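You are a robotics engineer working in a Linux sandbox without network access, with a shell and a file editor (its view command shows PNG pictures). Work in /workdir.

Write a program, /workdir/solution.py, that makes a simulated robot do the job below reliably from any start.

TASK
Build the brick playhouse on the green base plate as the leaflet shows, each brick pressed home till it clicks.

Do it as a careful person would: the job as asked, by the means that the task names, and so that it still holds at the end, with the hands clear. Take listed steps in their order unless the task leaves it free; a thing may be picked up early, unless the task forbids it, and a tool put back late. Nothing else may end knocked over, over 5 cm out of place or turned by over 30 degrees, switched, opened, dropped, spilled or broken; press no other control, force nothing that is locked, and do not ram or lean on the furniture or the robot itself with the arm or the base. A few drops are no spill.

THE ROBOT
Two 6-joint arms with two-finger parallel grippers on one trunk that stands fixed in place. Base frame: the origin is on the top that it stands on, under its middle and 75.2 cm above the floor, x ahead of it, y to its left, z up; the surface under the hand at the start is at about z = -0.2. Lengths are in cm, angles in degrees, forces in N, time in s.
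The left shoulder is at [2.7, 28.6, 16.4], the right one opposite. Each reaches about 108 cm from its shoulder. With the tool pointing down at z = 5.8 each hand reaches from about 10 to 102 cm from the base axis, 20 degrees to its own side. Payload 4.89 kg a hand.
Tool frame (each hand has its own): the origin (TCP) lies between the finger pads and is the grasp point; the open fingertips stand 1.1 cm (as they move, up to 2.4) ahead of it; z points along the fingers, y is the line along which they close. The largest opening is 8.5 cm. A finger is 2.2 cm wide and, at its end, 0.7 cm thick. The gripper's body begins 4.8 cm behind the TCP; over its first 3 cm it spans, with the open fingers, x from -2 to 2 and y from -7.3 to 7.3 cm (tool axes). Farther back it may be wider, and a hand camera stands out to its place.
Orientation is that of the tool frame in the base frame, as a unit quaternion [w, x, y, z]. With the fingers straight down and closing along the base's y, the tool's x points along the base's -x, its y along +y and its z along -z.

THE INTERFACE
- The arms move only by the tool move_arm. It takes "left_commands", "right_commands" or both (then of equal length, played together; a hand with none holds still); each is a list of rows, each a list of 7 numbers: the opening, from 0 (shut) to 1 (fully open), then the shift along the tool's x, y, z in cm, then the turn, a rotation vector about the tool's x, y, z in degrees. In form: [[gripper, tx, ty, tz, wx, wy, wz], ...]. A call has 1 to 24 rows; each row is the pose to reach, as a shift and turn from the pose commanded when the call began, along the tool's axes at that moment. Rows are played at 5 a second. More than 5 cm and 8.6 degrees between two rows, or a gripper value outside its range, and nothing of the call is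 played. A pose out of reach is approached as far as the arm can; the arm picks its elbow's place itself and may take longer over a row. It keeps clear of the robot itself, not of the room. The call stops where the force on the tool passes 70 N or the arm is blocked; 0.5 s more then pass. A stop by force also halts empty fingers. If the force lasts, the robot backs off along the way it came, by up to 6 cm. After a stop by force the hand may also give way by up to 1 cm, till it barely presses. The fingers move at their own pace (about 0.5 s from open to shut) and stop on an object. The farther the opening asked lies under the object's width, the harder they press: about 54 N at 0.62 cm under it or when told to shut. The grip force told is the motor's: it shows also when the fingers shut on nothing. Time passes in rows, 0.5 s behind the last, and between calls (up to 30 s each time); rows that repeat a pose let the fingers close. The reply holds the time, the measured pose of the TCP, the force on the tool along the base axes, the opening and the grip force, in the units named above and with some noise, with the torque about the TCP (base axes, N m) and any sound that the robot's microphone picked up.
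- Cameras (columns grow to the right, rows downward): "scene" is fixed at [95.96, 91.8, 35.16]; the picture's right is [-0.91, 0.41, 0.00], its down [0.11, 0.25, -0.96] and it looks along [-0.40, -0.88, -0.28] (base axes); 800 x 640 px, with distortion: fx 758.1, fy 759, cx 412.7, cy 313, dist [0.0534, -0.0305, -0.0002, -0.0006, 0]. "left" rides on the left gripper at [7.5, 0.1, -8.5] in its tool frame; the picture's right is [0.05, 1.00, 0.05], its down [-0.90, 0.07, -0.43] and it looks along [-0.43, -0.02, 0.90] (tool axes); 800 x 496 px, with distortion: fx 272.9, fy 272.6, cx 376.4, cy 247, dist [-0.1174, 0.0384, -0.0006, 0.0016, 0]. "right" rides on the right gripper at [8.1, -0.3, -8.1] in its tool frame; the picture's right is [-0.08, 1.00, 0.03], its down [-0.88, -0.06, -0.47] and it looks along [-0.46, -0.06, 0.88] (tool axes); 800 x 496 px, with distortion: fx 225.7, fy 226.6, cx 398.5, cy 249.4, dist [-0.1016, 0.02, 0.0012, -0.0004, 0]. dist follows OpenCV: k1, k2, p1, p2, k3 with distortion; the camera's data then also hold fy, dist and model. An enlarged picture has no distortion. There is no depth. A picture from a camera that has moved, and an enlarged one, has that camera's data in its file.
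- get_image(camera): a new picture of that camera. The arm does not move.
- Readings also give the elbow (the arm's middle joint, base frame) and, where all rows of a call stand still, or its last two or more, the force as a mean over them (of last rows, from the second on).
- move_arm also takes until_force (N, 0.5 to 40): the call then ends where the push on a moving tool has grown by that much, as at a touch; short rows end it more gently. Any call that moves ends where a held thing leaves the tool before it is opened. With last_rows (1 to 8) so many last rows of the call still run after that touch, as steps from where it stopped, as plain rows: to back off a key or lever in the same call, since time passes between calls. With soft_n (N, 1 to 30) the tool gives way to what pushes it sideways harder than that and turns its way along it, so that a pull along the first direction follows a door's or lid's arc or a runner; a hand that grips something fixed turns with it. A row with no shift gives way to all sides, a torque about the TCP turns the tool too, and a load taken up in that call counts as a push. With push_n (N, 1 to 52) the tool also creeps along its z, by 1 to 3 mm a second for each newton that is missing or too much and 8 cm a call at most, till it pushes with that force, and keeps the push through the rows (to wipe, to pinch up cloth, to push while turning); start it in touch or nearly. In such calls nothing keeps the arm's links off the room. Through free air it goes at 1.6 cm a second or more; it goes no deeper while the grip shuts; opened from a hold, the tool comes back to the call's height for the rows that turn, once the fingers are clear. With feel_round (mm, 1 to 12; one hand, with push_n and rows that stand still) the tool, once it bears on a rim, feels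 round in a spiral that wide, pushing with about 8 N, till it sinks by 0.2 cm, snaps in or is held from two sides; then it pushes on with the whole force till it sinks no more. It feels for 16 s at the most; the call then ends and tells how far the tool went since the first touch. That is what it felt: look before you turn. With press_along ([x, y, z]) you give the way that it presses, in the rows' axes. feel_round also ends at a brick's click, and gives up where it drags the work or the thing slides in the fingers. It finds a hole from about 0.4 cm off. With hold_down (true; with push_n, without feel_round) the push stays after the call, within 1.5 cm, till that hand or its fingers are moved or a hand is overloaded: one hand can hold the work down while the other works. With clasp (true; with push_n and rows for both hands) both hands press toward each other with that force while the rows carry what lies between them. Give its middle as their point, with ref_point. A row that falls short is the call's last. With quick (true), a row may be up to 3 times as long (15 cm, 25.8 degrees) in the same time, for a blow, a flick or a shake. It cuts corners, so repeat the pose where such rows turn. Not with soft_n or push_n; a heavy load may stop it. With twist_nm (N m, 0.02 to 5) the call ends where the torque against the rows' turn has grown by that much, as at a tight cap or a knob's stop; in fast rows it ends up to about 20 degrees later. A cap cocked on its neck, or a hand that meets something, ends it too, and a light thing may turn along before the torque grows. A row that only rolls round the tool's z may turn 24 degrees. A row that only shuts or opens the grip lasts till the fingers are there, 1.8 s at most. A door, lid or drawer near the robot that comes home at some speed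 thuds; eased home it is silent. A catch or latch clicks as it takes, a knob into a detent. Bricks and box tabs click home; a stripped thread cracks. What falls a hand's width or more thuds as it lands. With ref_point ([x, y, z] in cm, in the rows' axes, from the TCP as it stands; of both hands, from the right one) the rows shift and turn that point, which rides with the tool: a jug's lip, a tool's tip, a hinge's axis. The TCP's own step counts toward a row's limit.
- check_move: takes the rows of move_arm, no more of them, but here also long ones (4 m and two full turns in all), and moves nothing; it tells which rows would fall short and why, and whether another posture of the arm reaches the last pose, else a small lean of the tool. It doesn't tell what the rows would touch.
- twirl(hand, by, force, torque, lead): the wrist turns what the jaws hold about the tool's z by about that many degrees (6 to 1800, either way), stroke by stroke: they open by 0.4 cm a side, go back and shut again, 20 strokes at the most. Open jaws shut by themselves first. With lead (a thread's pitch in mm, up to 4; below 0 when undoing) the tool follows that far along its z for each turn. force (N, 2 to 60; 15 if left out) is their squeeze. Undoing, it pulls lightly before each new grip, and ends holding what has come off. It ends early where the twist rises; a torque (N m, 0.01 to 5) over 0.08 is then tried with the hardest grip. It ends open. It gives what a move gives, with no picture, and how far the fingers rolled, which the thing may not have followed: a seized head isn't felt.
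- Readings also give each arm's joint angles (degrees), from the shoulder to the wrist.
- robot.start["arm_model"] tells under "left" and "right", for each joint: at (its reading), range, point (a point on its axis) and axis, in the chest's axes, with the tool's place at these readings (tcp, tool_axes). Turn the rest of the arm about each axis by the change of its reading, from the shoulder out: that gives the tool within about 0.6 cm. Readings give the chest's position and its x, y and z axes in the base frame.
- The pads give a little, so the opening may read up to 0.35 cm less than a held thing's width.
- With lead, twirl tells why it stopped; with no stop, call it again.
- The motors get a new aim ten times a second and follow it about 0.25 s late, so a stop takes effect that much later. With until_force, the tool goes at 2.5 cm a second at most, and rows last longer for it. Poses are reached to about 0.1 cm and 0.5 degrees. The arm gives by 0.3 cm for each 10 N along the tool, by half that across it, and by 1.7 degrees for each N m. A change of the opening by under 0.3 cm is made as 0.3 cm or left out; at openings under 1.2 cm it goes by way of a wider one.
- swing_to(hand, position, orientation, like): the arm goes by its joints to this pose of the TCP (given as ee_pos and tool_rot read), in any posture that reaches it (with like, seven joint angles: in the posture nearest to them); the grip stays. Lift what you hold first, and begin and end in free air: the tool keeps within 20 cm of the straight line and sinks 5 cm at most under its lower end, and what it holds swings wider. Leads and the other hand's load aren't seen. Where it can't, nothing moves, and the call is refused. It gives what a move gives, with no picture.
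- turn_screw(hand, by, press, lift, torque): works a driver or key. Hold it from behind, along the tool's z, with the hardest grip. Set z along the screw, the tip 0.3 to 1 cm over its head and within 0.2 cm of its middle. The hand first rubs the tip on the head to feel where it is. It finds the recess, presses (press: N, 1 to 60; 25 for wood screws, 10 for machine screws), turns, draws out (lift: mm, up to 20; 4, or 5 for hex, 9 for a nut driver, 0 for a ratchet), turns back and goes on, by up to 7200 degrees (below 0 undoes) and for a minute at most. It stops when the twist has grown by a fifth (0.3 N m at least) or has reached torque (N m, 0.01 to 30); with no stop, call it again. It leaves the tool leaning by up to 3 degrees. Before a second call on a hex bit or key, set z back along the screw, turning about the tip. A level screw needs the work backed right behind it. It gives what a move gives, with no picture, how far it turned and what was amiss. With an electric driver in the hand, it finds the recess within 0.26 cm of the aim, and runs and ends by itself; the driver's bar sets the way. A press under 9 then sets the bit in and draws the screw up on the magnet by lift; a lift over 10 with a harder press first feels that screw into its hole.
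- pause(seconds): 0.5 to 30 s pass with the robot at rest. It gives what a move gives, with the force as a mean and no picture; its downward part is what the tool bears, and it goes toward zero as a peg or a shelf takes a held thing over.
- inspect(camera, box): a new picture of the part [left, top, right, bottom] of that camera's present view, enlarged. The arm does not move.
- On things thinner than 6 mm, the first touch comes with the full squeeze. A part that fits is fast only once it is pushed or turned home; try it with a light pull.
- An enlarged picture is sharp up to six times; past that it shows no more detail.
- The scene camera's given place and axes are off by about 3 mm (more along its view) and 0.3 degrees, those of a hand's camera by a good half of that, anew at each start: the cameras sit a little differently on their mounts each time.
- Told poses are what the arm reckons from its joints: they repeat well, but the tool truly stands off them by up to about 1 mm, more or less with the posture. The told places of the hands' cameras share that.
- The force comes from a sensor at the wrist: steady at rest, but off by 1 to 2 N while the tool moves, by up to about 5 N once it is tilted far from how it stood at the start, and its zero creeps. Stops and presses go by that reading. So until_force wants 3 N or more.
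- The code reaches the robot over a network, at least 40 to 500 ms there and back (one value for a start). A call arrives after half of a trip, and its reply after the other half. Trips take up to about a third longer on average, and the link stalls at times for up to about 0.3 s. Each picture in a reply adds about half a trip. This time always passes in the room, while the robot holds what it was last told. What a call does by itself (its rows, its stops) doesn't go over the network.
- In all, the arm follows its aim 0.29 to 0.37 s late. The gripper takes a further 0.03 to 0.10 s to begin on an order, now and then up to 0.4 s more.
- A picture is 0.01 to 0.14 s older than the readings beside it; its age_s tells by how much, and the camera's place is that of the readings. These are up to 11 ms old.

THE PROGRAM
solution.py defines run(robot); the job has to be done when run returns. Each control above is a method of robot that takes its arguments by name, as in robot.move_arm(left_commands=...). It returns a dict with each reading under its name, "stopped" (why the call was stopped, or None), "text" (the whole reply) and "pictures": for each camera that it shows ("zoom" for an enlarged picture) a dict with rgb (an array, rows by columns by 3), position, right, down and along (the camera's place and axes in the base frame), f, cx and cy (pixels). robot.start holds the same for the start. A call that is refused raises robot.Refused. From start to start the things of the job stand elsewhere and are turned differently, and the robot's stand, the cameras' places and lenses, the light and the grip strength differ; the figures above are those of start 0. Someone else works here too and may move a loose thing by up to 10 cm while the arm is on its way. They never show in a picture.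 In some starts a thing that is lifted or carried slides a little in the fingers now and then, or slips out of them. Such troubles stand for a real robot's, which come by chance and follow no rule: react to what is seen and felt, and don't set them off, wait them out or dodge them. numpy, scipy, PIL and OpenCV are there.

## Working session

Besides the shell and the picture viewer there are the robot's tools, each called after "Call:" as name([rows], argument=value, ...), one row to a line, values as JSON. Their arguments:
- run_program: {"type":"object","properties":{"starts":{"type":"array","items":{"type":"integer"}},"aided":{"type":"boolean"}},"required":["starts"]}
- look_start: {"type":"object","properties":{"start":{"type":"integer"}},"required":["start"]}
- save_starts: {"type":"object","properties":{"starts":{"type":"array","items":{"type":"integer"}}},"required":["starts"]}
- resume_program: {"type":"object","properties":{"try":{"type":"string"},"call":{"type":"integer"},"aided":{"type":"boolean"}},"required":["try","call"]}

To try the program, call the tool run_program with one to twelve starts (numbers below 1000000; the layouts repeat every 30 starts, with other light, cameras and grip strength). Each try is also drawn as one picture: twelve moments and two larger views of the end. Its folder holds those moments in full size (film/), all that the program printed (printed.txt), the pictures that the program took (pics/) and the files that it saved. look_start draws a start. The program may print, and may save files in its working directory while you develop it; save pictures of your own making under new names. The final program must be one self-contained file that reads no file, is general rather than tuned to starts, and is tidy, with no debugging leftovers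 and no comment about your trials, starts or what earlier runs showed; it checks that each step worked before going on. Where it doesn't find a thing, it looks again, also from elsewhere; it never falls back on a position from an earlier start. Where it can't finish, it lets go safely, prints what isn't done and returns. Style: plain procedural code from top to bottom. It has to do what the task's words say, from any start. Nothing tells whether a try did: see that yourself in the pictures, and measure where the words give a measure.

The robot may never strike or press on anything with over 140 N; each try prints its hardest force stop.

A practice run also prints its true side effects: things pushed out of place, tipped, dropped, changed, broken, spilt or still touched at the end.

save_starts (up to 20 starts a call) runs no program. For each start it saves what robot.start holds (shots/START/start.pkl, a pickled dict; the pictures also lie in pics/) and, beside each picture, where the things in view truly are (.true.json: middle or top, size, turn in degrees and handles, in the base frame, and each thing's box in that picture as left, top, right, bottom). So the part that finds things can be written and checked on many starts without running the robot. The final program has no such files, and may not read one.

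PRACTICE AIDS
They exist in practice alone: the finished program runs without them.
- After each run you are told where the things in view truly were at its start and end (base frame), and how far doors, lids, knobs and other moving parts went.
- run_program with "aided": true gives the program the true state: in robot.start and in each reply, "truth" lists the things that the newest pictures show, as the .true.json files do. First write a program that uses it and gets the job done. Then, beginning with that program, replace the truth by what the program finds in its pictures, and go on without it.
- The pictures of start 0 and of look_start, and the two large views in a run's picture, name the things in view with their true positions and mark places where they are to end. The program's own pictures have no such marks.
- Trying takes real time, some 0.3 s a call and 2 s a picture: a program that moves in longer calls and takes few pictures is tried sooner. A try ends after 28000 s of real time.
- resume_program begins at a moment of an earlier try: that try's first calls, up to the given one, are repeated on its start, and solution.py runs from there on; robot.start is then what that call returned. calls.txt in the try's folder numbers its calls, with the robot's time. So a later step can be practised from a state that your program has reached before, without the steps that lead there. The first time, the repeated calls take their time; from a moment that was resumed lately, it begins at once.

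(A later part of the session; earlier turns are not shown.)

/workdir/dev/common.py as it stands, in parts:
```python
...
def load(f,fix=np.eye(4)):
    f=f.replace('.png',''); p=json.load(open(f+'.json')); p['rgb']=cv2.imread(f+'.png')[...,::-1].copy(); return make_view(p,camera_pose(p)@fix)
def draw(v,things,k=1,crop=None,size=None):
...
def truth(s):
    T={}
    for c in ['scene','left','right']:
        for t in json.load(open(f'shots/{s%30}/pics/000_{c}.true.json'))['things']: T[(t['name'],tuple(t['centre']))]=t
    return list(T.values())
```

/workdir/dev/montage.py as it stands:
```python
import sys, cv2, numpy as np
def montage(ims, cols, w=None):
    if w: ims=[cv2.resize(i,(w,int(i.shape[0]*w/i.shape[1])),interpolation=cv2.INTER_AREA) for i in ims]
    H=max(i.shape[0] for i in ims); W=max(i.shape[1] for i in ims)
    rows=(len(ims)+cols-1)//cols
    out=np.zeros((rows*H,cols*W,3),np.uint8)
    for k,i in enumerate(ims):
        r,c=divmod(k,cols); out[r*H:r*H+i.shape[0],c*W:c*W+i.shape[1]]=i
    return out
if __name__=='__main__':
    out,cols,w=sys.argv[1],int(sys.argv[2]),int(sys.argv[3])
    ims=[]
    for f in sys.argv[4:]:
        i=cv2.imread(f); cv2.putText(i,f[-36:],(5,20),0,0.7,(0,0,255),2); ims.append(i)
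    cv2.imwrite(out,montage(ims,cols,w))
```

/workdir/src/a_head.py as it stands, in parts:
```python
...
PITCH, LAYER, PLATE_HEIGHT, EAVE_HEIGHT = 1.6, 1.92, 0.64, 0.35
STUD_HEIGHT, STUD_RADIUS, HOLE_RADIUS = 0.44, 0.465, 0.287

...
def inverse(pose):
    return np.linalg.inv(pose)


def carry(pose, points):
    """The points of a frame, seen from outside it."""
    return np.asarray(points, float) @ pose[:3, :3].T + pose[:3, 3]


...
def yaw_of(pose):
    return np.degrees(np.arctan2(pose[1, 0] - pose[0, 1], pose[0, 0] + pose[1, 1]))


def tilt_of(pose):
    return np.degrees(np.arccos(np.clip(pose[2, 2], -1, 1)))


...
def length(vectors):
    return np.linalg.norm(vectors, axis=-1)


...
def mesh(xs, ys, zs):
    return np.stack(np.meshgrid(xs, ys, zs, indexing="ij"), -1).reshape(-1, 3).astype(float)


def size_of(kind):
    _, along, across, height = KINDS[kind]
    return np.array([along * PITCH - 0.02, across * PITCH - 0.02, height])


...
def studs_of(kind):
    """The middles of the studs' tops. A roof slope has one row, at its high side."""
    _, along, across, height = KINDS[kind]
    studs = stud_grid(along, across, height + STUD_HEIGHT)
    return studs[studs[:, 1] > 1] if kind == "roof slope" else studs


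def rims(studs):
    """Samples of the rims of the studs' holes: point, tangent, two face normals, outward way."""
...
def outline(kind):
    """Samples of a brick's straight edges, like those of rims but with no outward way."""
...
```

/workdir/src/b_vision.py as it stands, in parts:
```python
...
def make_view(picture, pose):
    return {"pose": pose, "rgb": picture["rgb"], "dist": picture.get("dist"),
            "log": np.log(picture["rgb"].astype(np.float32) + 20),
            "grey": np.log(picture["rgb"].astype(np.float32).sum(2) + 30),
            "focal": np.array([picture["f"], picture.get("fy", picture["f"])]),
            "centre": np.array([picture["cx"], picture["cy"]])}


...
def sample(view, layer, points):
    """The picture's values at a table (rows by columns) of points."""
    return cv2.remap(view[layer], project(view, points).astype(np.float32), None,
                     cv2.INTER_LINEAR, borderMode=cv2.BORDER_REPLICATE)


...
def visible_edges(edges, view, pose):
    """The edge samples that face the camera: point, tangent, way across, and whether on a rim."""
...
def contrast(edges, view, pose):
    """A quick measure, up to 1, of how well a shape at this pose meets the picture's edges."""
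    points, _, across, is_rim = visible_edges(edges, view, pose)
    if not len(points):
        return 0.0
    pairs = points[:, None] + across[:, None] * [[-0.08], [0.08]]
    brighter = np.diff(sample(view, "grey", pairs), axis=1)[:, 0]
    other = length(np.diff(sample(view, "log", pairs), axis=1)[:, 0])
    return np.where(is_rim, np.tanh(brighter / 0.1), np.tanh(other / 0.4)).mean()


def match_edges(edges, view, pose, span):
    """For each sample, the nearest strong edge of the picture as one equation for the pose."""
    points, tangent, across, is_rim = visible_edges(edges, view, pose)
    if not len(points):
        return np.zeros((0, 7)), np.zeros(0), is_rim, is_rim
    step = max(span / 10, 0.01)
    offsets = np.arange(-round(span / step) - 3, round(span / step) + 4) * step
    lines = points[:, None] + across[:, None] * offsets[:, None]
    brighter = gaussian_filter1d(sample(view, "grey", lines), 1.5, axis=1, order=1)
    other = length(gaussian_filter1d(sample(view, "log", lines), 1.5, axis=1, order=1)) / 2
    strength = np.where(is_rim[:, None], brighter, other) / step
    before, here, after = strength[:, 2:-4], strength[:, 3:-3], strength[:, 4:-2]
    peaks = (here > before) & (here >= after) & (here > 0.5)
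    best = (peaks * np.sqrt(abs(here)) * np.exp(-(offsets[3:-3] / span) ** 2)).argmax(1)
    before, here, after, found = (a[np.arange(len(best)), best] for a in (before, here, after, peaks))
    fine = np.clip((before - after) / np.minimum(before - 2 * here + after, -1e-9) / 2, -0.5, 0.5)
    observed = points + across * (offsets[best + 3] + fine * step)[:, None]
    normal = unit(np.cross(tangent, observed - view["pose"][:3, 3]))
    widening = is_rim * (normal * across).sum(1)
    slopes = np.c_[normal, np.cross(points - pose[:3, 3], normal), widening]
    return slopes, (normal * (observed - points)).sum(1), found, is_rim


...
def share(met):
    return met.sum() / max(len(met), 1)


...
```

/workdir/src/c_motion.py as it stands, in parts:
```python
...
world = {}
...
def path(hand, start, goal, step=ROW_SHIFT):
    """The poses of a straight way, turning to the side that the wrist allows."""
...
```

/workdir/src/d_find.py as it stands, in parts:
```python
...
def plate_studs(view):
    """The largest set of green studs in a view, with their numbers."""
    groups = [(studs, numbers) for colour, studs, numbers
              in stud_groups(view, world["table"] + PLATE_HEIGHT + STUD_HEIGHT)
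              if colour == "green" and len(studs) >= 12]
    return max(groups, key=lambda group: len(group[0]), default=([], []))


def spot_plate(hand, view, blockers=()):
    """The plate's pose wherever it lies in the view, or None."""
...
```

```bash
cd /workdir && cat src/e_task.py dev/debug_tail.py dev/build.py dev/common.py
```

```text
# ---------------------------------------------------------------- choosing a grip

def hand_points(gap):
    """Points on the fingers, their links and the camera, from between the fingertips."""
    fingers = np.concatenate([
        mesh(np.linspace(-1.1, 1.1, 7), [0, 0.35, 0.7], [0, 0.35]),
        mesh(np.linspace(-1.1, 1.1, 5), [0, 0.7, 1.35], np.linspace(0.8, 3.6, 5)),
        mesh(np.linspace(-2, 2, 5), [0, 1.2, 2.4], [4.0]),
        mesh(np.linspace(-2, 2, 5), [3, 4.5], [6.0])]) + [0, gap / 2, 0]
    return np.concatenate([fingers, fingers * [1, -1, 1], mesh([-11, -8.5, -6], [-2.5, 0, 2.5], [7.8])])


def room_for(tips, gap, things):
    """The least distance between the hand, with its fingertips at this pose, and the things."""
    points = carry(tips, hand_points(gap))
    near = [thing for thing in things if length(thing[1][:2, 3] - tips[:2, 3]) < 18]
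    return min([gaps_to(points, *thing).min() for thing in near] + [5.0])


def grips_on(kind):
    """The ways to hold a brick: the fingertips' pose on it, the width held and a cost."""
    long, wide, height = size_of(kind)
    studs = studs_of(kind)
    level = height - (1.6 if kind == "window" else 1.0)
    ways = []
    if kind != "roof slope":
        reach = min(long / 2 - 1.1, 1.7)
        ways += [(shift(x, 0, level), wide, abs(x) + (kind == "window"))
                 for x in np.arange(-1.6, 1.7, 0.4) if abs(x) < reach]
    if long < 7:
        middle = 0.6 if kind == "roof slope" else 0.0
        ways += [(shift(0, middle + y, level) @ turn(z=90), long, 0.1 * long + 2 * abs(y))
                 for y in (-0.3, 0, 0.3)]
    if kind != "window":
        ways += [(shift(x, studs[:, 1].mean(), height + 0.17), np.ptp(studs[:, 1]) + 2 * STUD_RADIUS, 3 + abs(x))
                 for x in np.unique(studs[:, 0])[1:] - PITCH / 2]
    return [{"tips": tips @ turn(z=flip), "width": width, "cost": cost, "by studs": tips[2, 3] > height}
            for tips, width, cost in ways for flip in (0, 180)]


def hand_pose(tips, width):
    return tips @ shift(z=tip_length(width))


def awkwardness(hand, pose):
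    """A cost for a wrist near its stop and for a camera near the leaflet's stand."""
    camera = carry(pose, [-10, 0, 8])
    return max(abs(wrist_angle(hand, pose)) - 100, 0) / 150 + 0.3 * max(32 - camera[0], 0)


def placing_grips(hand, kind, target):
    """The grips with which a brick can be brought to its place on the plate."""
    grips = []
    for grip in grips_on(kind):
        tips = shift(z=0.3 * grip["by studs"]) @ target @ grip["tips"]
        pose = hand_pose(world["plate"] @ tips, grip["width"])
        room = room_for(tips, grip["width"] + 0.5, world["built"])
        if room > (0.0 if grip["by studs"] else 0.25) and reachable(hand, pose):
            outlook = 0.08 * length(carry(tips, [-8, 0, 0])[:2])
            grips.append(dict(grip, cost=grip["cost"] + outlook + awkwardness(hand, pose)))
    return grips


def best_pick(hand, brick, grips):
    """The best of the grips for a brick as it lies, or None."""
    kind, (long, wide, _) = brick["kind"], size_of(brick["kind"])
    others = [thing for thing in standing_things() if thing[1] is not brick["pose"]]
    picks = []
    for spin in range(0, 360, 360 if kind == "roof slope" else 90 if long == wide else 180):
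        for grip in grips:
            tips = brick["pose"] @ turn(z=spin) @ grip["tips"]
            pose = hand_pose(tips, grip["width"])
            for slack in (1.0, 0.5):
                gap = grip["width"] + slack
                room = min(room_for(tips, gap, others),
                           carry(tips, hand_points(gap))[:, 2].min() - world["table"])
                if room > 0.12 and reachable(hand, pose):
                    cost = grip["cost"] + awkwardness(hand, pose) + 5 * max(0.5 - room, 0) - slack
                    picks.append(dict(grip, cost=cost, hand=hand, brick=brick, spin=spin, gap=gap))
    return min(picks, key=lambda pick: pick["cost"], default=None)


def choose_pick(bricks, target):
    """The best hand, brick and grip for a place on the plate, or None."""
    picks = []
    for hand in HANDS if bricks else ():
        grips = placing_grips(hand, bricks[0]["kind"], target)
        for brick in bricks:
            across = -HANDS[hand] * brick["pose"][1, 3]
            pick = best_pick(hand, brick, grips) if across < 22 else None
            if pick:
                picks.append(dict(pick, cost=pick["cost"] + 0.3 * max(across + 5, 0)))
    return min(picks, key=lambda pick: pick["cost"], default=None)


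# ---------------------------------------------------------------- taking and setting a brick

def holds(hand, width):
    return abs(finger_gap(hand) - width) < 0.35


def let_go(hand):
    """Opens the fingers a little and draws them straight back."""
    set_fingers(hand, finger_gap(hand) + 0.6)
    move(hand, (world[hand]["aim"] @ shift(z=1.5), 0.8), (world[hand]["aim"] @ shift(z=4.5), 3.1))


def take(pick):
    """Grips a loose brick and lifts it. Returns its pose in the hand, or None."""
    hand, brick, kind = pick["hand"], pick["brick"], pick["brick"]["kind"]
    grip = hand_pose(turn(z=pick["spin"]) @ pick["tips"], pick["width"])
    world[hand]["gap"] = FULL_GAP
    travel(hand, brick["pose"] @ grip @ shift(z=4))
    again = refit_brick(brick, look(hand, carry(brick["pose"], corners_of(kind, 1.5))))
    if again["quality"] < 0.45:
        return None
    pose = again["pose"] @ grip
    world[hand]["gap"] = pick["gap"]
    above = pose @ shift(z=size_of(kind)[2] + STUD_HEIGHT + 0.6 - pick["tips"][2, 3])
    move(hand, (above, 0.8))
    if not move(hand, (pose, 0.15), until_force=4):
        if length(measured(hand)[:3, 3] - pose[:3, 3]) > (0.1 if pick["by studs"] else 0.3):
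            move(hand, (pose @ shift(z=5), 2))
            return None
    set_fingers(hand, 0.0)
    if not holds(hand, pick["width"]):
        let_go(hand)
        return None
    world["loose"] = [other for other in world["loose"] if other is not brick]
    move(hand, (shift(z=2) @ world[hand]["aim"], 0.7))
    return inverse(hand_pose(pick["tips"], pick["width"]))


def find_in_hand(hand, kind, held, view):
    """The held brick's pose in the hand, also after a slide in the fingers, or None."""
    now = measured(hand)
    tips = shift(z=-tip_length(finger_gap(hand)))
    searches = (mesh(np.linspace(-0.3, 0.3, 5), [0], np.linspace(-0.2, 0.2, 3)),
                mesh(np.linspace(-1.5, 1.5, 21), np.linspace(-30, 30, 11), np.linspace(-1, 0.6, 9)))
    for slides in searches:
        brick = fit_brick(kind, view, [now @ shift(x, 0, z) @ tips @ turn(y=pitch) @ inverse(tips) @ held
                                       for x, pitch, z in slides])
        if brick["quality"] > 0.6:
            break
    return inverse(now) @ brick["pose"] if brick["quality"] > 0.45 else None


def check_work(hand, kind, target, held):
    """One look at both the plate and the held brick. Returns the brick's pose in the hand, or None."""
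    studs = studs_of("base plate")
    near = studs[length(studs[:, :2] - target[:2, 3]) < 8 + target[2, 3]]
    view = look(hand, np.r_[carry(measured(hand) @ held, corners_of(kind, 1.5)), carry(world["plate"], near)])
    held = find_in_hand(hand, kind, held, view)
    if held is not None and track_plate(hand, view, [(kind, measured(hand) @ held)]):
        return held
    return None


def way_in(kind, target):
    """The shift that keeps a sinking brick off its neighbours, and the height that clears them."""
    x, y, _ = size_of(kind) / 2
    body = carry(target, mesh(np.linspace(-x, x, 13), np.linspace(-y, y, 9), [1.0]))
    near = [thing for thing in world["built"] if gaps_to(body, *thing).min() < 0.3]
    steps = sorted(mesh([-0.25, 0, 0.25], [-0.25, 0, 0.25], [0]), key=length)
    aside = max(steps, key=lambda step: all(gaps_to(body + step, *thing).min() > 0.2 for thing in near))
    return aside, max([top_of(*thing) - target[2, 3] for thing in near] + [1.0]) + 1.0


def seat_error(kind, target, pose):
    """How far a brick's underside is beside its place, and how high its highest corner is over it."""
    misses = carry(inverse(world["plate"]) @ pose - target, corners_of(kind)[::2])
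    return length(misses[:, :2].mean(0)), misses[:, 2].mean(), misses[:, 2].max()


def lower_onto_studs(hand, kind, target, held, width):
    """Brings the held brick down until the studs have entered it. Returns its pose in the hand, or None."""
    aside, clear = way_in(kind, target)

    def over(height, step=(0, 0)):
        return world["plate"] @ shift(*step[:2], height) @ target @ inverse(held)

    travel(hand, over(clear, aside))
    held = check_work(hand, kind, target, held) if holds(hand, width) else None
    for attempt in range(6):
        if held is None:
            return None
        beside, height, _ = seat_error(kind, target, measured(hand) @ held)
        legs = [(over(1.0), 0.3)]
        if height > 1.1 or beside > 0.5:
            legs = [(raised(world[hand]["aim"], over(clear)[2, 3] - 0.3), 0.5),
                    (over(clear - 0.3, aside), 0.4), (over(1.1, aside), 0.4)]
        move(hand, *legs, (over(0.8), 0.15), (over(0.05), 0.12), until_force=5)
        held = check_work(hand, kind, target, held) if holds(hand, width) else None
        if held is not None:
            beside, height, _ = seat_error(kind, target, measured(hand) @ held)
            if beside < 0.12 and height < 0.37:
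                return held
    return None


def press(hand):
    """Presses down, harder each time, till a click is heard. Returns whether it was."""
    clicks = world["clicks"]
    for force in (25, 40):
        move(hand, (shift(z=-0.7 - 0.035 * force) @ world[hand]["aim"], 0.2), until_force=force)
        if world["clicks"] > clicks:
            return True
    return False


def press_from_above(hand, kind, target):
    """Presses a brick that sits on its studs home with the shut fingertips."""
    studs = studs_of(kind)
    spot = carry(world["plate"] @ target, studs.mean(0))
    pose = hand_pose(shift(*spot) @ turn(z=yaw_of(world[hand]["aim"])), 0)
    world[hand]["gap"] = 0.0
    move(hand, (shift(z=3) @ pose, 1), (shift(z=1) @ pose, 1))
    move(hand, (shift(z=-0.3) @ pose, 0.12), until_force=5)
    press(hand)
    move(hand, (shift(z=4) @ pose, 2))


def inspect_brick(hand, kind, target):
    """Looks at a brick that has been set. Returns its pose, or None if it isn't at its place."""
    set_fingers(hand, FULL_GAP)
    found = check_work(hand, kind, target, inverse(measured(hand)) @ world["plate"] @ target)
    return None if found is None else measured(hand) @ found


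def add_brick(kind, target):
    """Fetches one brick and presses it home. Returns whether it sits."""
    for attempt in range(6):
        pick = choose_pick([brick for brick in world["loose"] if brick["kind"] == kind], target)
        if pick is None:
            survey(3.0 * (-1) ** attempt)
            continue
        hand, spot = pick["hand"], pick["brick"]["pose"][:3, 3]
        yaw = yaw_of(pick["brick"]["pose"] @ turn(z=pick["spin"]) @ pick["tips"])
        note_bricks(look_down(hand, spot + carry(turn(z=yaw), [2, 0, 0]), 20, yaw, (10, 11)))
        pick = choose_pick([brick for brick in world["loose"]
                            if brick["kind"] == kind and length(brick["pose"][:3, 3] - spot) < 3], target)
        held = take(pick) if pick else None
        if held is None:
            continue
        hand, clicks = pick["hand"], world["clicks"]
        held = lower_onto_studs(hand, kind, target, held, pick["width"])
        if held is None:
            return False
        if not pick["by studs"]:
            press(hand)
        let_go(hand)
        for _ in range(3):
            pose = inspect_brick(hand, kind, target)
            if pose is None:
                return False
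            beside, _, highest = seat_error(kind, target, pose)
            if world["clicks"] > clicks and highest < 0.15:
                return True
            press_from_above(hand, kind, target)
        return False
    return False


# ---------------------------------------------------------------- the job

def set_up(robot):
    world.update(robot=robot, reading=robot.start, clicks=0, table=0.0, plate=None, loose=[],
                 built=[("base plate", np.eye(4))])
    for hand in HANDS:
        picture = robot.start["pictures"][hand]
        world[hand] = {"aim": measured(hand), "gap": FULL_GAP, "camera error": np.eye(4),
                       "lens": make_view(picture, None),
                       "mount": inverse(measured(hand)) @ camera_pose(picture),
                       "foot": np.array(robot.start["arm_model"][hand]["point"][0][:2])}


def prepare():
    """Finds the plate, calibrates both cameras on it and finds the bricks."""
    if not search_plate():
        return False
    for hand in sorted(HANDS, key=lambda name: name != hand_for(world["plate"][:3, 3])):
        if not any(calibrate(hand) or not search_plate() for _ in range(4)):
            return False
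    if world["plate"][0, 0] > 0:
        world["plate"] = world["plate"] @ turn(z=180)
    survey()
    return True


def build():
    for _, kind, column, row, layer, spin in LEAFLET[len(world["built"]) - 1:]:
        target = shift((column - 6) * PITCH, (row - 4) * PITCH, PLATE_HEIGHT + layer * LAYER) @ turn(z=spin)
        if not add_brick(kind, target):
            return
        world["built"].append((kind, target))


def run(robot):
    set_up(robot)
    if prepare():
        build()
    for hand in HANDS:
        park(hand)
    for step, kind, *_ in LEAFLET[len(world["built"]) - 1:]:
        print(f"Not done: the {kind} of step {step}.")


# ======== development wrapper ========
import pickle as _pk, time as _tm, traceback as _tb
np.set_printoptions(suppress=True, precision=2, linewidth=200)
_L = open('log.txt', 'w'); _N = {'calls': 0, 'depth': 0}
def _log(*a): print(f"[{_N['calls']}]", ' ' * _N['depth'], *a, file=_L); _L.flush()
def _f(x):
    if isinstance(x, np.ndarray) and x.shape == (4, 4):
        y = yaw_of(x); return f"{x[:3,3]}y{y:.1f}t{turn_of(turn(z=-y)@x)[:2].round(1)}"
    if isinstance(x, dict):
        if 'rgb' in x: return 'view'
        if 'tips' in x: return f"pick({x.get('hand')} {_f(x['brick'])} tips{_f(x['tips'])} w{x['width']:.1f} gap{x['gap']:.1f} c{x['cost']:.1f})"
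        if 'quality' in x: return f"{x['kind']} {_f(x['pose'])} q{x['quality']:.2f}"
    if isinstance(x, (float, np.floating)): return f'{x:.3f}'
    if isinstance(x, (tuple, list)): return '(' + ', '.join(map(_f, x)) + ')'
    return str(x)
class _Robot:
    def __init__(s, r): s.r = r; s.start = r.start; s.Refused = r.Refused
    def __getattr__(s, n):
        def call(**kw):
            _N['calls'] += 1; r = getattr(s.r, n)(**kw)
            if n == 'move_arm':
                ex = [l[:18] if 'as much as was asked' in l else l[:200] for l in r['text'].split('\n') if not l.startswith(('left_', 'right_', 'chest', 'time', 'left j', 'right j'))]
                h = 'left' if 'left_commands' in kw else 'right'; o = {k: v for k, v in kw.items() if 'commands' not in k}
                if ex or o: _log('  move', h, o, r[h + '_ee_pos'], 'F', r[h + '_force'], 'gap', r[h + '_finger_gap'], ex)
            return r
        return call
def _wrap(n, args=False):
    if n not in globals(): return
    g = globals()[n]
    def w(*a, **k):
        if args: _log('>', n, _f(a))
        _N['depth'] += 1
        try: r = g(*a, **k)
        finally: _N['depth'] -= 1
        _log(n, '=', _f(r), _f(world['plate']) if n in ('track_plate', 'calibrate') else '', _f(world[a[0]]['camera error']) if n == 'calibrate' else '', f"q{_N.get('q',0):.2f} gap{finger_gap(a[0])}" if n == 'find_in_hand' else '')
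        if n == 'survey':
            _log('missing', missing_kinds())
            for b in world['loose']: _log('  ', _f(b))
        return r
    globals()[n] = w
for _n in 'calibrate find_plate survey choose_pick take find_in_hand track_plate seat_error press inspect_brick'.split(): _wrap(_n)
for _n in 'add_brick press_from_above put_down free_spot recover stand_up search_brick find_fallen regrip make_room'.split(): _wrap(_n, True)
_fb = fit_brick
def fit_brick(*a, **k):
    r = _fb(*a, **k); _N['q'] = r['quality']; return r
def _state(): return {k: ({a: (dict(b, rgb=np.zeros((496, 800, 0)), log=None, grey=None) if a == 'lens' else b) for a, b in v.items()} if k in HANDS else {a: b for a, b in v.items() if a != 'pictures'} if k == 'reading' else v) for k, v in world.items() if k != 'robot'}
_S = open('states.pkl', 'wb')
_lk = look
def look(hand, points):
    v = _lk(hand, points); _pk.dump(('look', _N['calls'], hand, v['pose'], v['focal'], v['centre'], _state()), _S); _S.flush(); return v
_ab = add_brick
def add_brick(*a):
    _pk.dump(('brick', _N['calls'], _state()), _S); _S.flush(); _log('=== brick', len(world['built']), 't', world['reading']['time'], 'real %.0f' % (_tm.time() - _N['t0']))
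    if len(world['built']) > _STOP: return False
    return _ab(*a)
_run = run
def run(robot):
    _N['t0'] = _tm.time(); robot = _Robot(robot)
    if _RESUME:
        _N['calls'], st = _pk.loads(_RESUME)
        globals()['set_up'] = lambda r: world.update(st, robot=r); globals()['prepare'] = lambda: True
    try: _run(robot)
    except Exception: _log(_tb.format_exc()); print(_tb.format_exc()[-700:])
    print('built', len(world['built']) - 1, 'real %.0f' % (_tm.time() - _N['t0']))
    if world['plate'] is not None:
        p = robot.get_image(camera='scene')['pictures']['scene']; u = project(make_view(p, camera_pose(p)), carry(world['plate'], mesh([-11, 11], [-8, 8], [0, 11])))
        robot.inspect(camera='scene', box=[int(x) for x in np.r_[np.maximum(u.min(0), 0), np.minimum(u.max(0), [800, 640])]])
"""build.py [final] [stop=N] [resume=RUN:BRICK] [extra=file]: concatenates src/*.py into solution.py"""
import sys,glob,pickle
o=dict(a.split('=') if '=' in a else (a,1) for a in sys.argv[1:])
s=''.join(open(f).read() for f in sorted(glob.glob('src/*.py')))
def states(run):
    f=open(glob.glob(f'runs/{run}*/**/states.pkl',recursive=True)[0],'rb')
    while True:
        try: yield pickle.load(f)
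        except EOFError: return
if 'final' not in o:
    res=None
    if 'resume' in o:
        run,k=o['resume'].split(':'); e=[e for e in states(run) if e[0]=='brick' and len(e[2]['built'])==int(k)][0]; res=pickle.dumps(e[1:]); print('resume at call',e[1])
    s+=open('dev/debug_tail.py').read()+f"_STOP={o.get('stop',99)}\n_RESUME={res!r}\n"
    if 'extra' in o: s+=open(o['extra']).read()
compile(s,'solution.py','exec'); open('solution.py','w').write(s)
import sys,json,glob,time,pickle,os; sys.path.insert(0,'dev')
for f in sorted(glob.glob('src/*.py')): exec(compile(open(f).read(),f,'exec'))
from montage import montage
np.set_printoptions(suppress=True,precision=2,linewidth=200)
def load(f,fix=np.eye(4)):
    f=f.replace('.png',''); p=json.load(open(f+'.json')); p['rgb']=cv2.imread(f+'.png')[...,::-1].copy(); return make_view(p,camera_pose(p)@fix)
def draw(v,things,k=1,crop=None,size=None):
    im=v['rgb'][...,::-1]; o=np.zeros(2)
    if crop is not None:
        u=project(v,crop); c=(u.min(0)+u.max(0))/2; r=np.ptp(u,axis=0).max()/2; o=c-r; k=size/(2*r)
        im=cv2.warpAffine(im,np.array([[k,0,-o[0]*k],[0,k,-o[1]*k]]),(size,size),flags=cv2.INTER_CUBIC)
    else: im=cv2.warpAffine(im,np.array([[k,0,0],[0,k,0.]]),(int(im.shape[1]*k),int(im.shape[0]*k)),flags=cv2.INTER_CUBIC)
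    for b in things:
        for u in (project(v,visible_edges(edges_of(b['kind']),v,b['pose'])[0])-o)*k: cv2.circle(im,tuple((u*16).round().astype(int)),12,(255,0,255) if b['kind']!='roof slope' else (255,255,0),-1,cv2.LINE_AA,4)
    return im
def truth(s):
    T={}
    for c in ['scene','left','right']:
        for t in json.load(open(f'shots/{s%30}/pics/000_{c}.true.json'))['things']: T[(t['name'],tuple(t['centre']))]=t
    return list(T.values())
```

```bash
cd /workdir && ls runs/010_start1 runs/010_start1/pics | head -40; cat runs/010_start1/log.txt | head -30; cat > dev/replay.py <<'E'
exec(open('dev/common.py').read())
def states(run):
    f=open(glob.glob(f'runs/{run}*/**/states.pkl',recursive=True)[0],'rb')
    while True:
        try: yield pickle.load(f)
        except EOFError: return
def looks(run):
    d=glob.glob(f'runs/{run}*')[0]
    pics=sorted(glob.glob(d+'/pics/*zoom.png'),key=lambda s:int(os.path.basename(s).split('_')[0]))
    return [(e,p) for e,p in zip([e for e in states(run) if e[0]=='look'],pics)]
def at(run,call):
    e,p=min(looks(run),key=lambda t:abs(t[0][1]-call))
    world.clear(); world.update(e[6]); v=load(p); v['pose']=e[3]; v['focal']=e[4]; v['centre']=e[5]; v['file']=p
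    return e[2],v
E
python3 - <<'E'
exec(open('/workdir/dev/replay.py').read())
for e,p in looks('010')[:6]: print(e[1],e[2],p)
E
```

```text
runs/010_start1:
calls.txt
film
film.png
log.txt
pics
printed.txt
solution.py
states.pkl

runs/010_start1/pics:
000_left.json
000_left.png
000_right.json
000_right.png
000_scene.json
000_scene.png
003_zoom.json
003_zoom.png
005_zoom.json
005_zoom.png
008_zoom.json
008_zoom.png
011_zoom.json
011_zoom.png
013_zoom.json
013_zoom.png
017_zoom.json
017_zoom.png
020_zoom.json
020_zoom.png
022_zoom.json
022_zoom.png
025_zoom.json
025_zoom.png
027_zoom.json
027_zoom.png
031_zoom.json
031_zoom.png
034_zoom.json
[11]  find_plate = False   
[22]  find_plate = False   
[33]  find_plate = False   
[43]  find_plate = False   
[55]  find_plate = False   
[65]  find_plate = False   
[75]  find_plate = False   
[86]  find_plate = False   
[97]  find_plate = False   
3 left runs/010_start1/pics/003_zoom.png
5 left runs/010_start1/pics/005_zoom.png
7 left runs/010_start1/pics/008_zoom.png
9 left runs/010_start1/pics/011_zoom.png
11 left runs/010_start1/pics/013_zoom.png
14 right runs/010_start1/pics/017_zoom.png
```

```bash
cd /workdir && head -20 runs/010_start1/calls.txt | cut -c1-150; python3 - <<'E'
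exec(open('/workdir/dev/replay.py').read())
hand,v=at('010',5)
print(v['file'],v['rgb'].shape)
studs,numbers=plate_studs(v); print(len(studs),numbers.real.max(),numbers.imag.max())
_fit=fit
def fit(*a,**k):
    r=_fit(*a,**k); print('fit',r[0][:3,3],yaw_of(r[0]),tilt_of(r[0]),r[1].sum(),share(r[1]),share(r[2]),len(r[1]),len(r[2])); globals()['P']=r[0]; return r
print(spot_plate(hand,v))
cv2.imwrite('/tmp/a.png',draw(v,[{'kind':'base plate','pose':P}],1.5))
E
```

```text
1 1.4 s move_arm
2 2.7 s move_arm
3 2.9 s inspect
4 4.2 s move_arm
5 4.3 s inspect
6 6.9 s move_arm
7 7.1 s inspect
8 12.1 s move_arm
9 12.2 s inspect
10 14.8 s move_arm
11 14.9 s inspect
12 19.0 s move_arm
13 22.2 s move_arm
14 22.4 s inspect
15 24.3 s move_arm
16 24.4 s inspect
17 27.0 s move_arm
18 27.2 s inspect
19 33.0 s move_arm
20 33.2 s inspect
runs/010_start1/pics/005_zoom.png (499, 800, 3)
96 11.0 7.0
fit [51.24  2.3  -0.33] -159.32686846748615 0.0673391362107149 1534 0.9986979166666666 0.12341772151898735 1536 316
None
```

View /tmp/a.png

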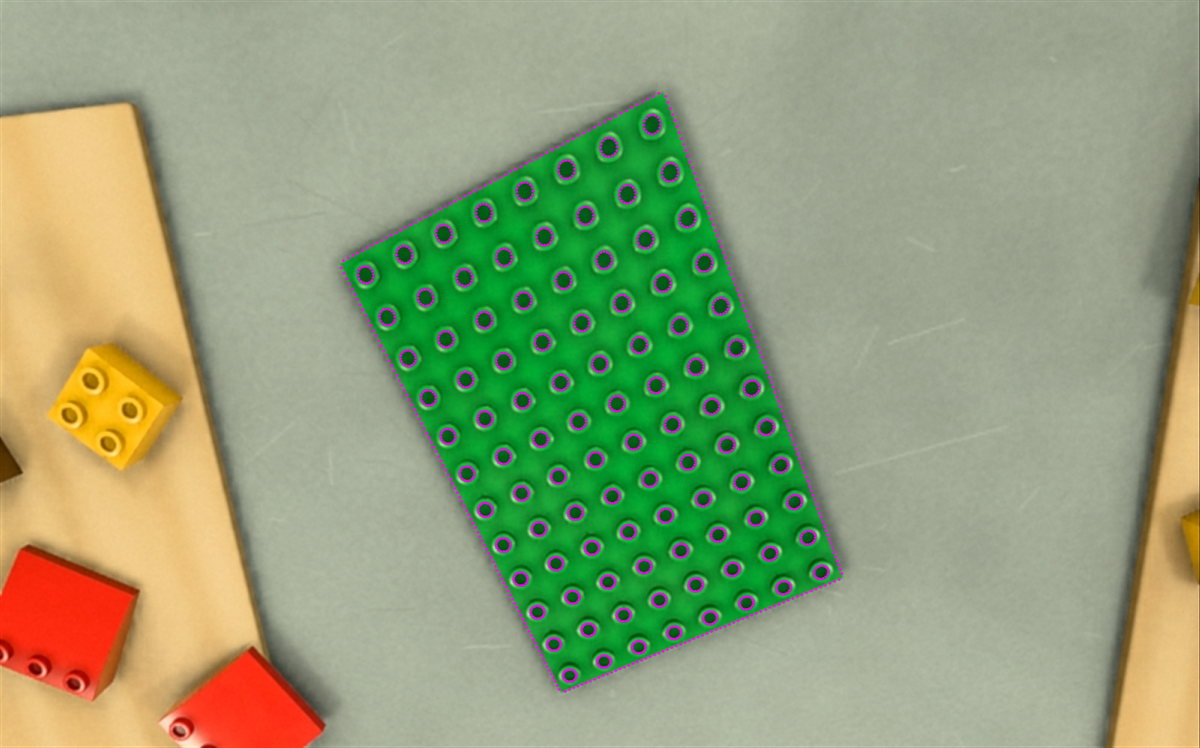

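```bash
cd /workdir && python3 - <<'E'
exec(open('/workdir/dev/replay.py').read())
print([t for t in truth(1) if 'plate' in t['name']])
_fit=fit
def fit(*a,**k):
    r=_fit(*a,**k); globals()['P']=r[0]; return r
for c in (5,7,9):
    hand,v=at('010',c)
    spot_plate(hand,v)
    E=outline('base plate')
    pts,tan,acr,_=visible_edges(E,v,P)
    sl,mi,fo,_=match_edges(E,v,P,0.2)
    loc=carry(inverse(P),pts); out=np.sign(((pts-P[:3,3])*sl[:,:3]).sum(1))
    for z in (0,0.64):
        for ax in (0,1):
            for s in (-1,1):
                m=fo&(abs(loc[:,2]-z)<0.01)&(abs(loc[:,ax]-s*size_of('base plate')[ax]/2)<0.01)
                if m.sum()>5: print(c,z,ax,s,m.sum(),np.median((mi*out)[m]).round(3))
cv2.imwrite('/tmp/a.png',draw(v,[{'kind':'base plate','pose':P}],crop=carry(P,mesh([6,11],[3,8],[0])),size=700))
E
```

```text
[{'name': 'green base plate', 'centre': [50.9, 2.3, 0.0], 'size': [19.2, 12.8, 1.1], 'yaw': 21.0, 'tilt': 0, 'foot_top_z': [-0.5, 0.5], 'box': [770, -26, 1071, 235]}]
5 0.64 0 -1 63 -0.042
5 0.64 0 1 63 -0.059
5 0.64 1 -1 95 -0.054
5 0.64 1 1 95 -0.053
7 0.64 0 -1 63 -0.058
7 0.64 0 1 63 -0.039
7 0.64 1 -1 95 -0.071
7 0.64 1 1 95 -0.034
9 0.64 0 -1 63 -0.053
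9 0.64 0 1 63 -0.041
9 0.64 1 -1 95 -0.046
9 0.64 1 1 95 -0.069
```

View /tmp/a.png

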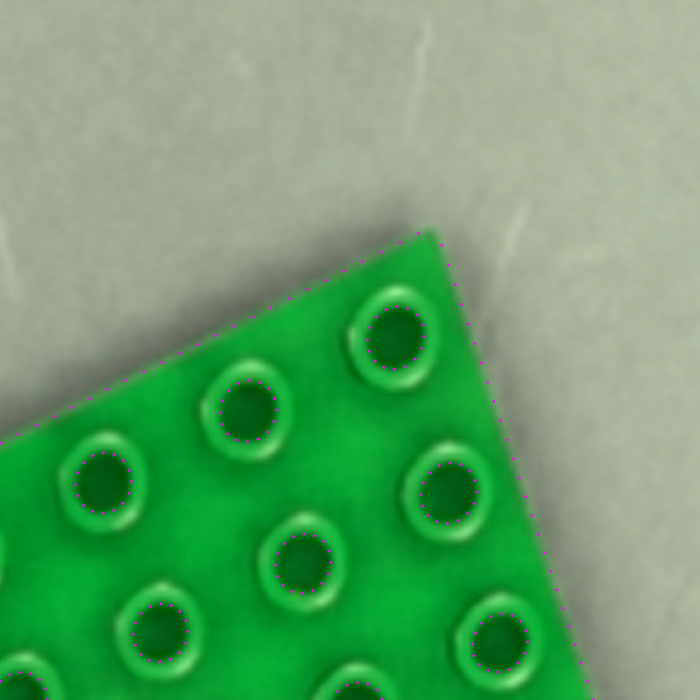

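```bash
cd /workdir && python3 - <<'E'
exec(open('/workdir/dev/replay.py').read())
_fit=fit
def fit(*a,**k):
    r=_fit(*a,**k); globals()['P']=r[0]; return r
for c in (5,7,9,16,18):
    hand,v=at('010',c)
    spot_plate(hand,v)
    for name,fn in (('log',lambda x:np.log(x+20)),('sqrt',lambda x:np.sqrt(x+5)/4),('raw',lambda x:x/60),('1.5',lambda x:(x/100)**1.5),('lin',lambda x:(x/100)**2.2)):
        w=dict(v); w['log']=fn(v['rgb'].astype(np.float32)); w['grey']=fn(v['rgb'].astype(np.float32).mean(2))
        E=outline('base plate')
        pts,tan,acr,_=visible_edges(E,v,P)
        sl,mi,fo,_=match_edges(E,w,P,0.1)
        out=np.sign(((pts-P[:3,3])*sl[:,:3]).sum(1))
        a=np.median((mi*out)[fo])
        sl,mi,fo,_=match_edges(rims(studs_of('base plate')),w,P,0.1)
        print(c,hand,name,a.round(3),np.median((mi/sl[:,6])[fo]).round(3),end=' | ')
    print()
E
```

```text
5 left log -0.054 0.001 | 5 left sqrt -0.047 0.005 | 5 left raw -0.027 0.011 | 5 left 1.5 -0.012 0.018 | 5 left lin -0.001 0.025 | 
7 left log -0.057 0.0 | 7 left sqrt -0.047 0.004 | 7 left raw -0.024 0.011 | 7 left 1.5 -0.01 0.017 | 7 left lin -0.001 0.024 | 
9 left log -0.056 0.001 | 9 left sqrt -0.044 0.004 | 9 left raw -0.024 0.011 | 9 left 1.5 -0.01 0.016 | 9 left lin 0.002 0.023 | 
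16 right log -0.057 -0.0 | 16 right sqrt -0.048 0.004 | 16 right raw -0.026 0.01 | 16 right 1.5 -0.011 0.017 | 16 right lin 0.0 0.024 | 
18 right log -0.058 -0.001 | 18 right sqrt -0.048 0.003 | 18 right raw -0.025 0.01 | 18 right 1.5 -0.012 0.016 | 18 right lin -0.004 0.024 | 
```

```bash
cd /workdir && cat dev/t5.py && python3 dev/t5.py 2>&1 | tail -70 > /tmp/before.txt; python3 - <<'E'
import re
p='/workdir/src/b_vision.py'; s=open(p).read()
s=s.replace('''            "log": np.log(picture["rgb"].astype(np.float32) + 20),
''','''            "light": (picture["rgb"].astype(np.float32) / 255) ** 2.2 + 0.015,
''')
s=s.replace('''    other = length(np.diff(sample(view, "log", pairs), axis=1)[:, 0])
    return np.where(is_rim, np.tanh(brighter / 0.1), np.tanh(other / 0.4)).mean()''','''    other = length(np.diff(np.log(sample(view, "light", pairs)), axis=1)[:, 0])
    return np.where(is_rim, np.tanh(brighter / 0.1), np.tanh(other / 0.9)).mean()''')
s=s.replace('''    lines = points[:, None] + across[:, None] * offsets[:, None]
    brighter = gaussian_filter1d(sample(view, "grey", lines), 1.5, axis=1, order=1)
    other = length(gaussian_filter1d(sample(view, "log", lines), 1.5, axis=1, order=1)) / 2
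    strength = np.where(is_rim[:, None], brighter, other) / step
''','''    light = sample(view, "light", points[:, None] + across[:, None] * offsets[:, None])
    rise = gaussian_filter1d(light, 1.5, axis=1, order=1) / step
    brighter = rise.sum(2) / light.sum(2).mean(1, keepdims=True)
    other = length(rise / light.mean(1, keepdims=True)) / 2
    strength = np.where(is_rim[:, None], brighter, other)
''').replace("(here > 0.5)","(here > 1)")
open(p,'w').write(s)
p='/workdir/src/a_head.py'; s=open(p).read(); s=s.replace('0.465, 0.287','0.465, 0.305'); open(p,'w').write(s)
p='/workdir/dev/debug_tail.py'; s=open(p).read(); s=s.replace('log=None','light=None'); open(p,'w').write(s)
E
python3 dev/t5.py 2>&1 | tail -70 > /tmp/after.txt; paste /tmp/before.txt /tmp/after.txt | cut -c1-200 | head -45
```

```text
exec(open('dev/common.py').read())
ims=[]
for s in (3,6,25):
    T=truth(s); got=[]; t0=time.time(); rej=[]
    for f in sorted(glob.glob(f'runs/007_start{s}/pics/*zoom.png')):
        v=load(f)
        for g in stud_groups(v,2.4):
            b=recognise(v,*g)
            if not b: rej.append((g[0],len(g[1]))); continue
            got.append(b); im=draw(v,[b],crop=carry(b['pose'],corners_of(b['kind'],.3)),size=220); cv2.putText(im,f"{b['kind']} {b['quality']:.2f} t{tilt_of(b['pose']):.0f}",(2,14),0,.5,(0,0,0),1)
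            ims.append((b['quality']-.15*(b['kind'] in('window','roof slope')),im))
    print(s,time.time()-t0,len(rej))
    for t in T[1:]:
        m=[b for b in got if length(carry(b['pose'],[0,0,1.2])[:2]-t['centre'][:2])<2]
        print('  ',t['name'][:18],t['tilt'],t['foot_top_z'][0],[f"{b['kind'][:3]} q{b['quality']:.2f} t{tilt_of(b['pose']):.0f} z{b['pose'][2,3]:.1f}" for b in m])
ims.sort(key=lambda x:x[0]); cv2.imwrite('dev/m1.png',montage([i for _,i in ims[:27]],9))
3 7.407249450683594 30	3 7.257465124130249 32
   brown two-by-four  0 -0.1 ['bro q0.98 t1 z-0.4']	   brown two-by-four  0 -0.1 ['bro q0.91 t0 z-0.4']
   brown two-by-four  0 -0.1 ['bro q0.85 t2 z-0.6', 'bro q0.85 t2 z-0.1']	   brown two-by-four  0 -0.1 ['bro q0.94 t0 z-0.1']
   brown two-by-four  0 -0.1 ['bro q0.98 t0 z-0.4']	   brown two-by-four  0 -0.1 ['bro q0.91 t0 z-0.3']
   white one-by-two w 0 -0.9 ['win q0.95 t2 z-1.1']	   white one-by-two w 0 -0.9 ['win q0.94 t1 z-1.2']
   yellow two-by-four 0 -0.1 ['yel q0.93 t1 z-0.6']	   yellow two-by-four 0 -0.1 ['yel q0.94 t0 z-0.4']
   yellow two-by-four 0 -0.1 ['yel q0.84 t1 z-0.5']	   yellow two-by-four 0 -0.1 ['yel q0.97 t1 z-0.4']
   yellow two-by-two  0 -0.1 ['yel q0.88 t1 z-0.6']	   yellow two-by-two  0 -0.1 ['yel q0.95 t0 z-0.2']
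   yellow two-by-two  0 -0.1 ['yel q0.78 t2 z-0.3', 'yel q0.80 t1 z-0.3']	   yellow two-by-two  0 -0.1 ['yel q0.97 t0 z-0.2', 'yel q0.94 t0 z-0.2']
   yellow two-by-four 0 -0.1 ['yel q0.78 t1 z-0.3', 'yel q0.73 t0 z-0.1']	   yellow two-by-four 0 -0.1 ['yel q0.98 t0 z-0.2', 'yel q0.94 t0 z-0.1']
   yellow two-by-four 0 -0.1 ['yel q0.77 t1 z-0.4', 'yel q0.71 t1 z-0.3']	   yellow two-by-four 0 -0.1 ['yel q0.99 t0 z-0.2', 'yel q0.90 t0 z-0.1']
   yellow two-by-six  7 -0.9 ['yel q0.87 t7 z-0.8']	   yellow two-by-six  7 -0.9 ['yel q0.95 t7 z-0.9']
   red three-by-three 0 -0.1 ['roo q0.83 t2 z-0.5', 'roo q0.90 t1 z-0.5']	   red three-by-three 0 -0.1 ['roo q0.88 t1 z-0.1', 'roo q0.95 t1 z-0.1']
   red three-by-three 0 -0.1 ['roo q0.91 t2 z-0.5', 'roo q0.81 t2 z-0.5']	   red three-by-three 0 -0.1 ['roo q0.94 t1 z-0.1']
   red three-by-three 12 -0.9 ['roo q0.77 t12 z-1.1']	   red three-by-three 12 -0.9 ['roo q0.97 t12 z-0.3']
   red three-by-three 0 -0.1 ['roo q0.83 t1 z-0.2']	   red three-by-three 0 -0.1 ['roo q0.87 t2 z-0.3']
6 7.302087306976318 27	6 7.226923942565918 26
   brown two-by-four  0 0.8 ['bro q0.90 t1 z0.8']	   brown two-by-four  0 0.8 ['bro q0.95 t0 z0.8']
   brown two-by-four  0 0.8 ['bro q0.98 t1 z0.4']	   brown two-by-four  0 0.8 ['bro q0.87 t0 z0.5']
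   brown two-by-four  0 0.8 ['bro q1.00 t1 z0.5']	   brown two-by-four  0 0.8 ['bro q0.95 t0 z0.6']
   white one-by-two w 0 0.8 ['win q0.90 t4 z0.7', 'win q0.95 t0 z0.5']	   white one-by-two w 0 0.8 ['win q0.86 t3 z0.6', 'win q0.99 t0 z0.4']
   yellow two-by-four 0 0.8 ['yel q0.97 t0 z0.5']	   yellow two-by-four 0 0.8 ['yel q0.97 t1 z0.4']
   yellow two-by-four 0 0.8 ['yel q0.77 t0 z0.8']	   yellow two-by-four 0 0.8 ['yel q0.97 t1 z0.8']
   yellow two-by-two  0 0.8 ['yel q0.81 t2 z0.7']	   yellow two-by-two  0 0.8 ['yel q0.92 t0 z0.7']
   yellow two-by-two  27 0.0 []	   yellow two-by-two  27 0.0 []
   yellow two-by-four 0 0.8 ['yel q0.71 t1 z0.8']	   yellow two-by-four 0 0.8 ['yel q0.99 t1 z0.8']
   yellow two-by-four 0 0.8 ['yel q0.96 t0 z0.4', 'yel q0.97 t1 z0.5']	   yellow two-by-four 0 0.8 ['yel q0.93 t0 z0.4', 'yel q0.93 t1 z0.4']
   yellow two-by-six  0 0.8 ['yel q0.92 t0 z0.6']	   yellow two-by-six  0 0.8 ['yel q0.98 t1 z0.6']
   red three-by-three 0 0.8 ['roo q0.96 t2 z0.4']	   red three-by-three 0 0.8 ['roo q0.92 t2 z0.8']
   red three-by-three 0 0.8 ['roo q0.85 t6 z1.0']	   red three-by-three 0 0.8 ['roo q0.91 t1 z0.8']
   red three-by-three 0 0.8 ['roo q0.90 t2 z0.9', 'roo q0.89 t3 z0.6']	   red three-by-three 0 0.8 ['roo q0.84 t2 z0.9', 'roo q0.83 t0 z0.6']
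   red three-by-three 0 0.8 ['roo q0.91 t2 z0.7']	   red three-by-three 0 0.8 ['roo q0.85 t2 z0.9']
25 7.501426458358765 27	25 7.4820733070373535 27
   brown two-by-four  0 -0.2 ['bro q0.99 t1 z-0.0']	   brown two-by-four  0 -0.2 ['bro q0.95 t0 z-0.0']
   brown two-by-four  0 -0.2 ['bro q0.99 t0 z-0.6', 'bro q0.94 t1 z-0.7']	   brown two-by-four  0 -0.2 ['bro q0.95 t0 z-0.5', 'bro q0.94 t0 z-0.6']
   brown two-by-four  0 -0.2 ['bro q0.98 t1 z-0.6']	   brown two-by-four  0 -0.2 ['bro q0.91 t1 z-0.6']
   white one-by-two w 0 -0.2 ['win q0.96 t2 z-0.5']	   white one-by-two w 0 -0.2 ['win q0.97 t2 z-0.6']
   yellow two-by-four 9 -1.0 ['yel q0.99 t8 z-1.0']	   yellow two-by-four 9 -1.0 ['yel q1.00 t8 z-0.9']
   yellow two-by-four 0 -0.2 ['yel q0.99 t0 z-0.5', 'yel q0.96 t1 z-0.7']	   yellow two-by-four 0 -0.2 ['yel q1.00 t0 z-0.5', 'yel q0.96 t0 z-0.6']
   yellow two-by-two  0 -0.2 ['yel q0.97 t1 z-0.1']	   yellow two-by-two  0 -0.2 ['yel q0.95 t1 z-0.1']
   yellow two-by-two  0 -0.2 ['yel q0.95 t1 z-0.6', 'yel q0.93 t1 z-0.8']	   yellow two-by-two  0 -0.2 ['yel q0.98 t1 z-0.6', 'yel q0.96 t0 z-0.6']
   yellow two-by-four 0 -0.2 ['yel q0.94 t1 z-0.1', 'yel q0.97 t0 z-0.2']	   yellow two-by-four 0 -0.2 ['yel q0.99 t1 z-0.0', 'yel q0.95 t0 z-0.2']
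   yellow two-by-four 0 -0.2 ['yel q0.88 t1 z-0.1']	   yellow two-by-four 0 -0.2 ['yel q0.98 t1 z-0.0']
   yellow two-by-six  0 -0.2 ['yel q0.92 t1 z-0.5']	   yellow two-by-six  0 -0.2 ['yel q0.94 t1 z-0.6']
   red three-by-three 0 -0.2 ['roo q0.89 t2 z-0.1']	   red three-by-three 0 -0.2 ['roo q0.82 t2 z0.1']
```

```bash
cd /workdir && python3 dev/build.py stop=4
```

```text
(no output)
```

Call:
run_program(starts=[1])

```text
start 1: the program ran to its end; ended at 278 s after 152 calls; force stops 0; side effects: none; picture: runs/011_start1/film.png
truly, at the start (base frame, cm): green base plate middle [50.9, 2.3, 0.0], turned 21.0 degrees; brown two-by-four brick middle [51.0, 47.7, 1.5], turned 8.0 degrees; brown two-by-four brick middle [50.4, -24.4, 1.5], turned -72.0 degrees; brown two-by-four brick middle [66.7, 41.4, 1.5], turned 3.0 degrees; white one-by-two window frame middle [70.0, -39.2, 2.4], turned 99.0 degrees; yellow two-by-four brick middle [49.3, -34.9, 1.5], turned -87.0 degrees; yellow two-by-four brick middle [63.9, 50.2, 1.5], turned 48.0 degrees; yellow two-by-two brick middle [58.3, 35.9, 1.5], turned -99.0 degrees; yellow two-by-two brick middle [48.5, -16.0, 1.5], turned -134.0 degrees; yellow two-by-four brick middle [43.5, -23.9, 1.5], turned 164.0 degrees; yellow two-by-four brick middle [56.1, 28.1, 1.5], turned -67.0 degrees; yellow two-by-six brick middle [43.5, 25.9, 1.5], turned -11.0 degrees; red three-by-three sloped brick middle [62.2, -14.0, 1.5], turned 122.0 degrees; red three-by-three sloped brick middle [56.4, -27.9, 1.5], turned 164.0 degrees; red three-by-three sloped brick middle [40.8, -33.9, 1.5], turned 49.0 degrees; red three-by-three sloped brick middle [57.1, -20.7, 1.5], turned 151.0 degrees
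truly, at the end (base frame, cm): green base plate middle [50.9, 2.4, 0.0], turned 20.0 degrees; brown two-by-four brick middle [56.5, 1.1, 1.3], turned 20.0 degrees; brown two-by-four brick middle [51.9, 4.4, 1.3], turned 110.0 degrees; brown two-by-four brick middle [57.9, 6.7, 1.3], turned -70.0 degrees; white one-by-two window frame middle [56.8, 0.4, 4.2], turned 20.0 degrees; yellow two-by-four brick middle [49.3, -34.9, 1.5], turned -87.0 degrees; yellow two-by-four brick middle [63.9, 50.2, 1.5], turned 48.0 degrees; yellow two-by-two brick middle [58.3, 35.9, 1.5], turned -99.0 degrees; yellow two-by-two brick middle [48.5, -16.0, 1.5], turned -134.0 degrees; yellow two-by-four brick middle [43.5, -23.9, 1.5], turned 164.0 degrees; yellow two-by-four brick middle [56.1, 28.1, 1.5], turned -67.0 degrees; yellow two-by-six brick middle [43.5, 25.9, 1.5], turned -11.0 degrees; red three-by-three sloped brick middle [62.2, -14.0, 1.5], turned 122.0 degrees; red three-by-three sloped brick middle [56.4, -27.9, 1.5], turned 164.0 degrees; red three-by-three sloped brick middle [40.8, -33.9, 1.5], turned 49.0 degrees; red three-by-three sloped brick middle [57.1, -20.7, 1.5], turned 151.0 degrees
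Not done: the window of step 3.
Not done: the yellow 2x4 of step 4.
Not done: the yellow 2x4 of step 4.
Not done: the yellow 2x2 of step 4.
Not done: the yellow 2x2 of step 4.
Not done: the yellow 2x4 of step 5.
Not done: the yellow 2x4 of step 5.
Not done: the yellow 2x6 of step 6.
Not done: the roof slope of step 7.
Not done: the roof slope of step 7.
Not done: the roof slope of step 8.
Not done: the roof slope of step 8.
Not done: the grey 2x2 of step 8.
Not done: the blue 2x2 of step 9.
Not done: the blue 2x2 of step 9.
Not done: the light blue 2x6 of step 10.
built 3 real 259
```

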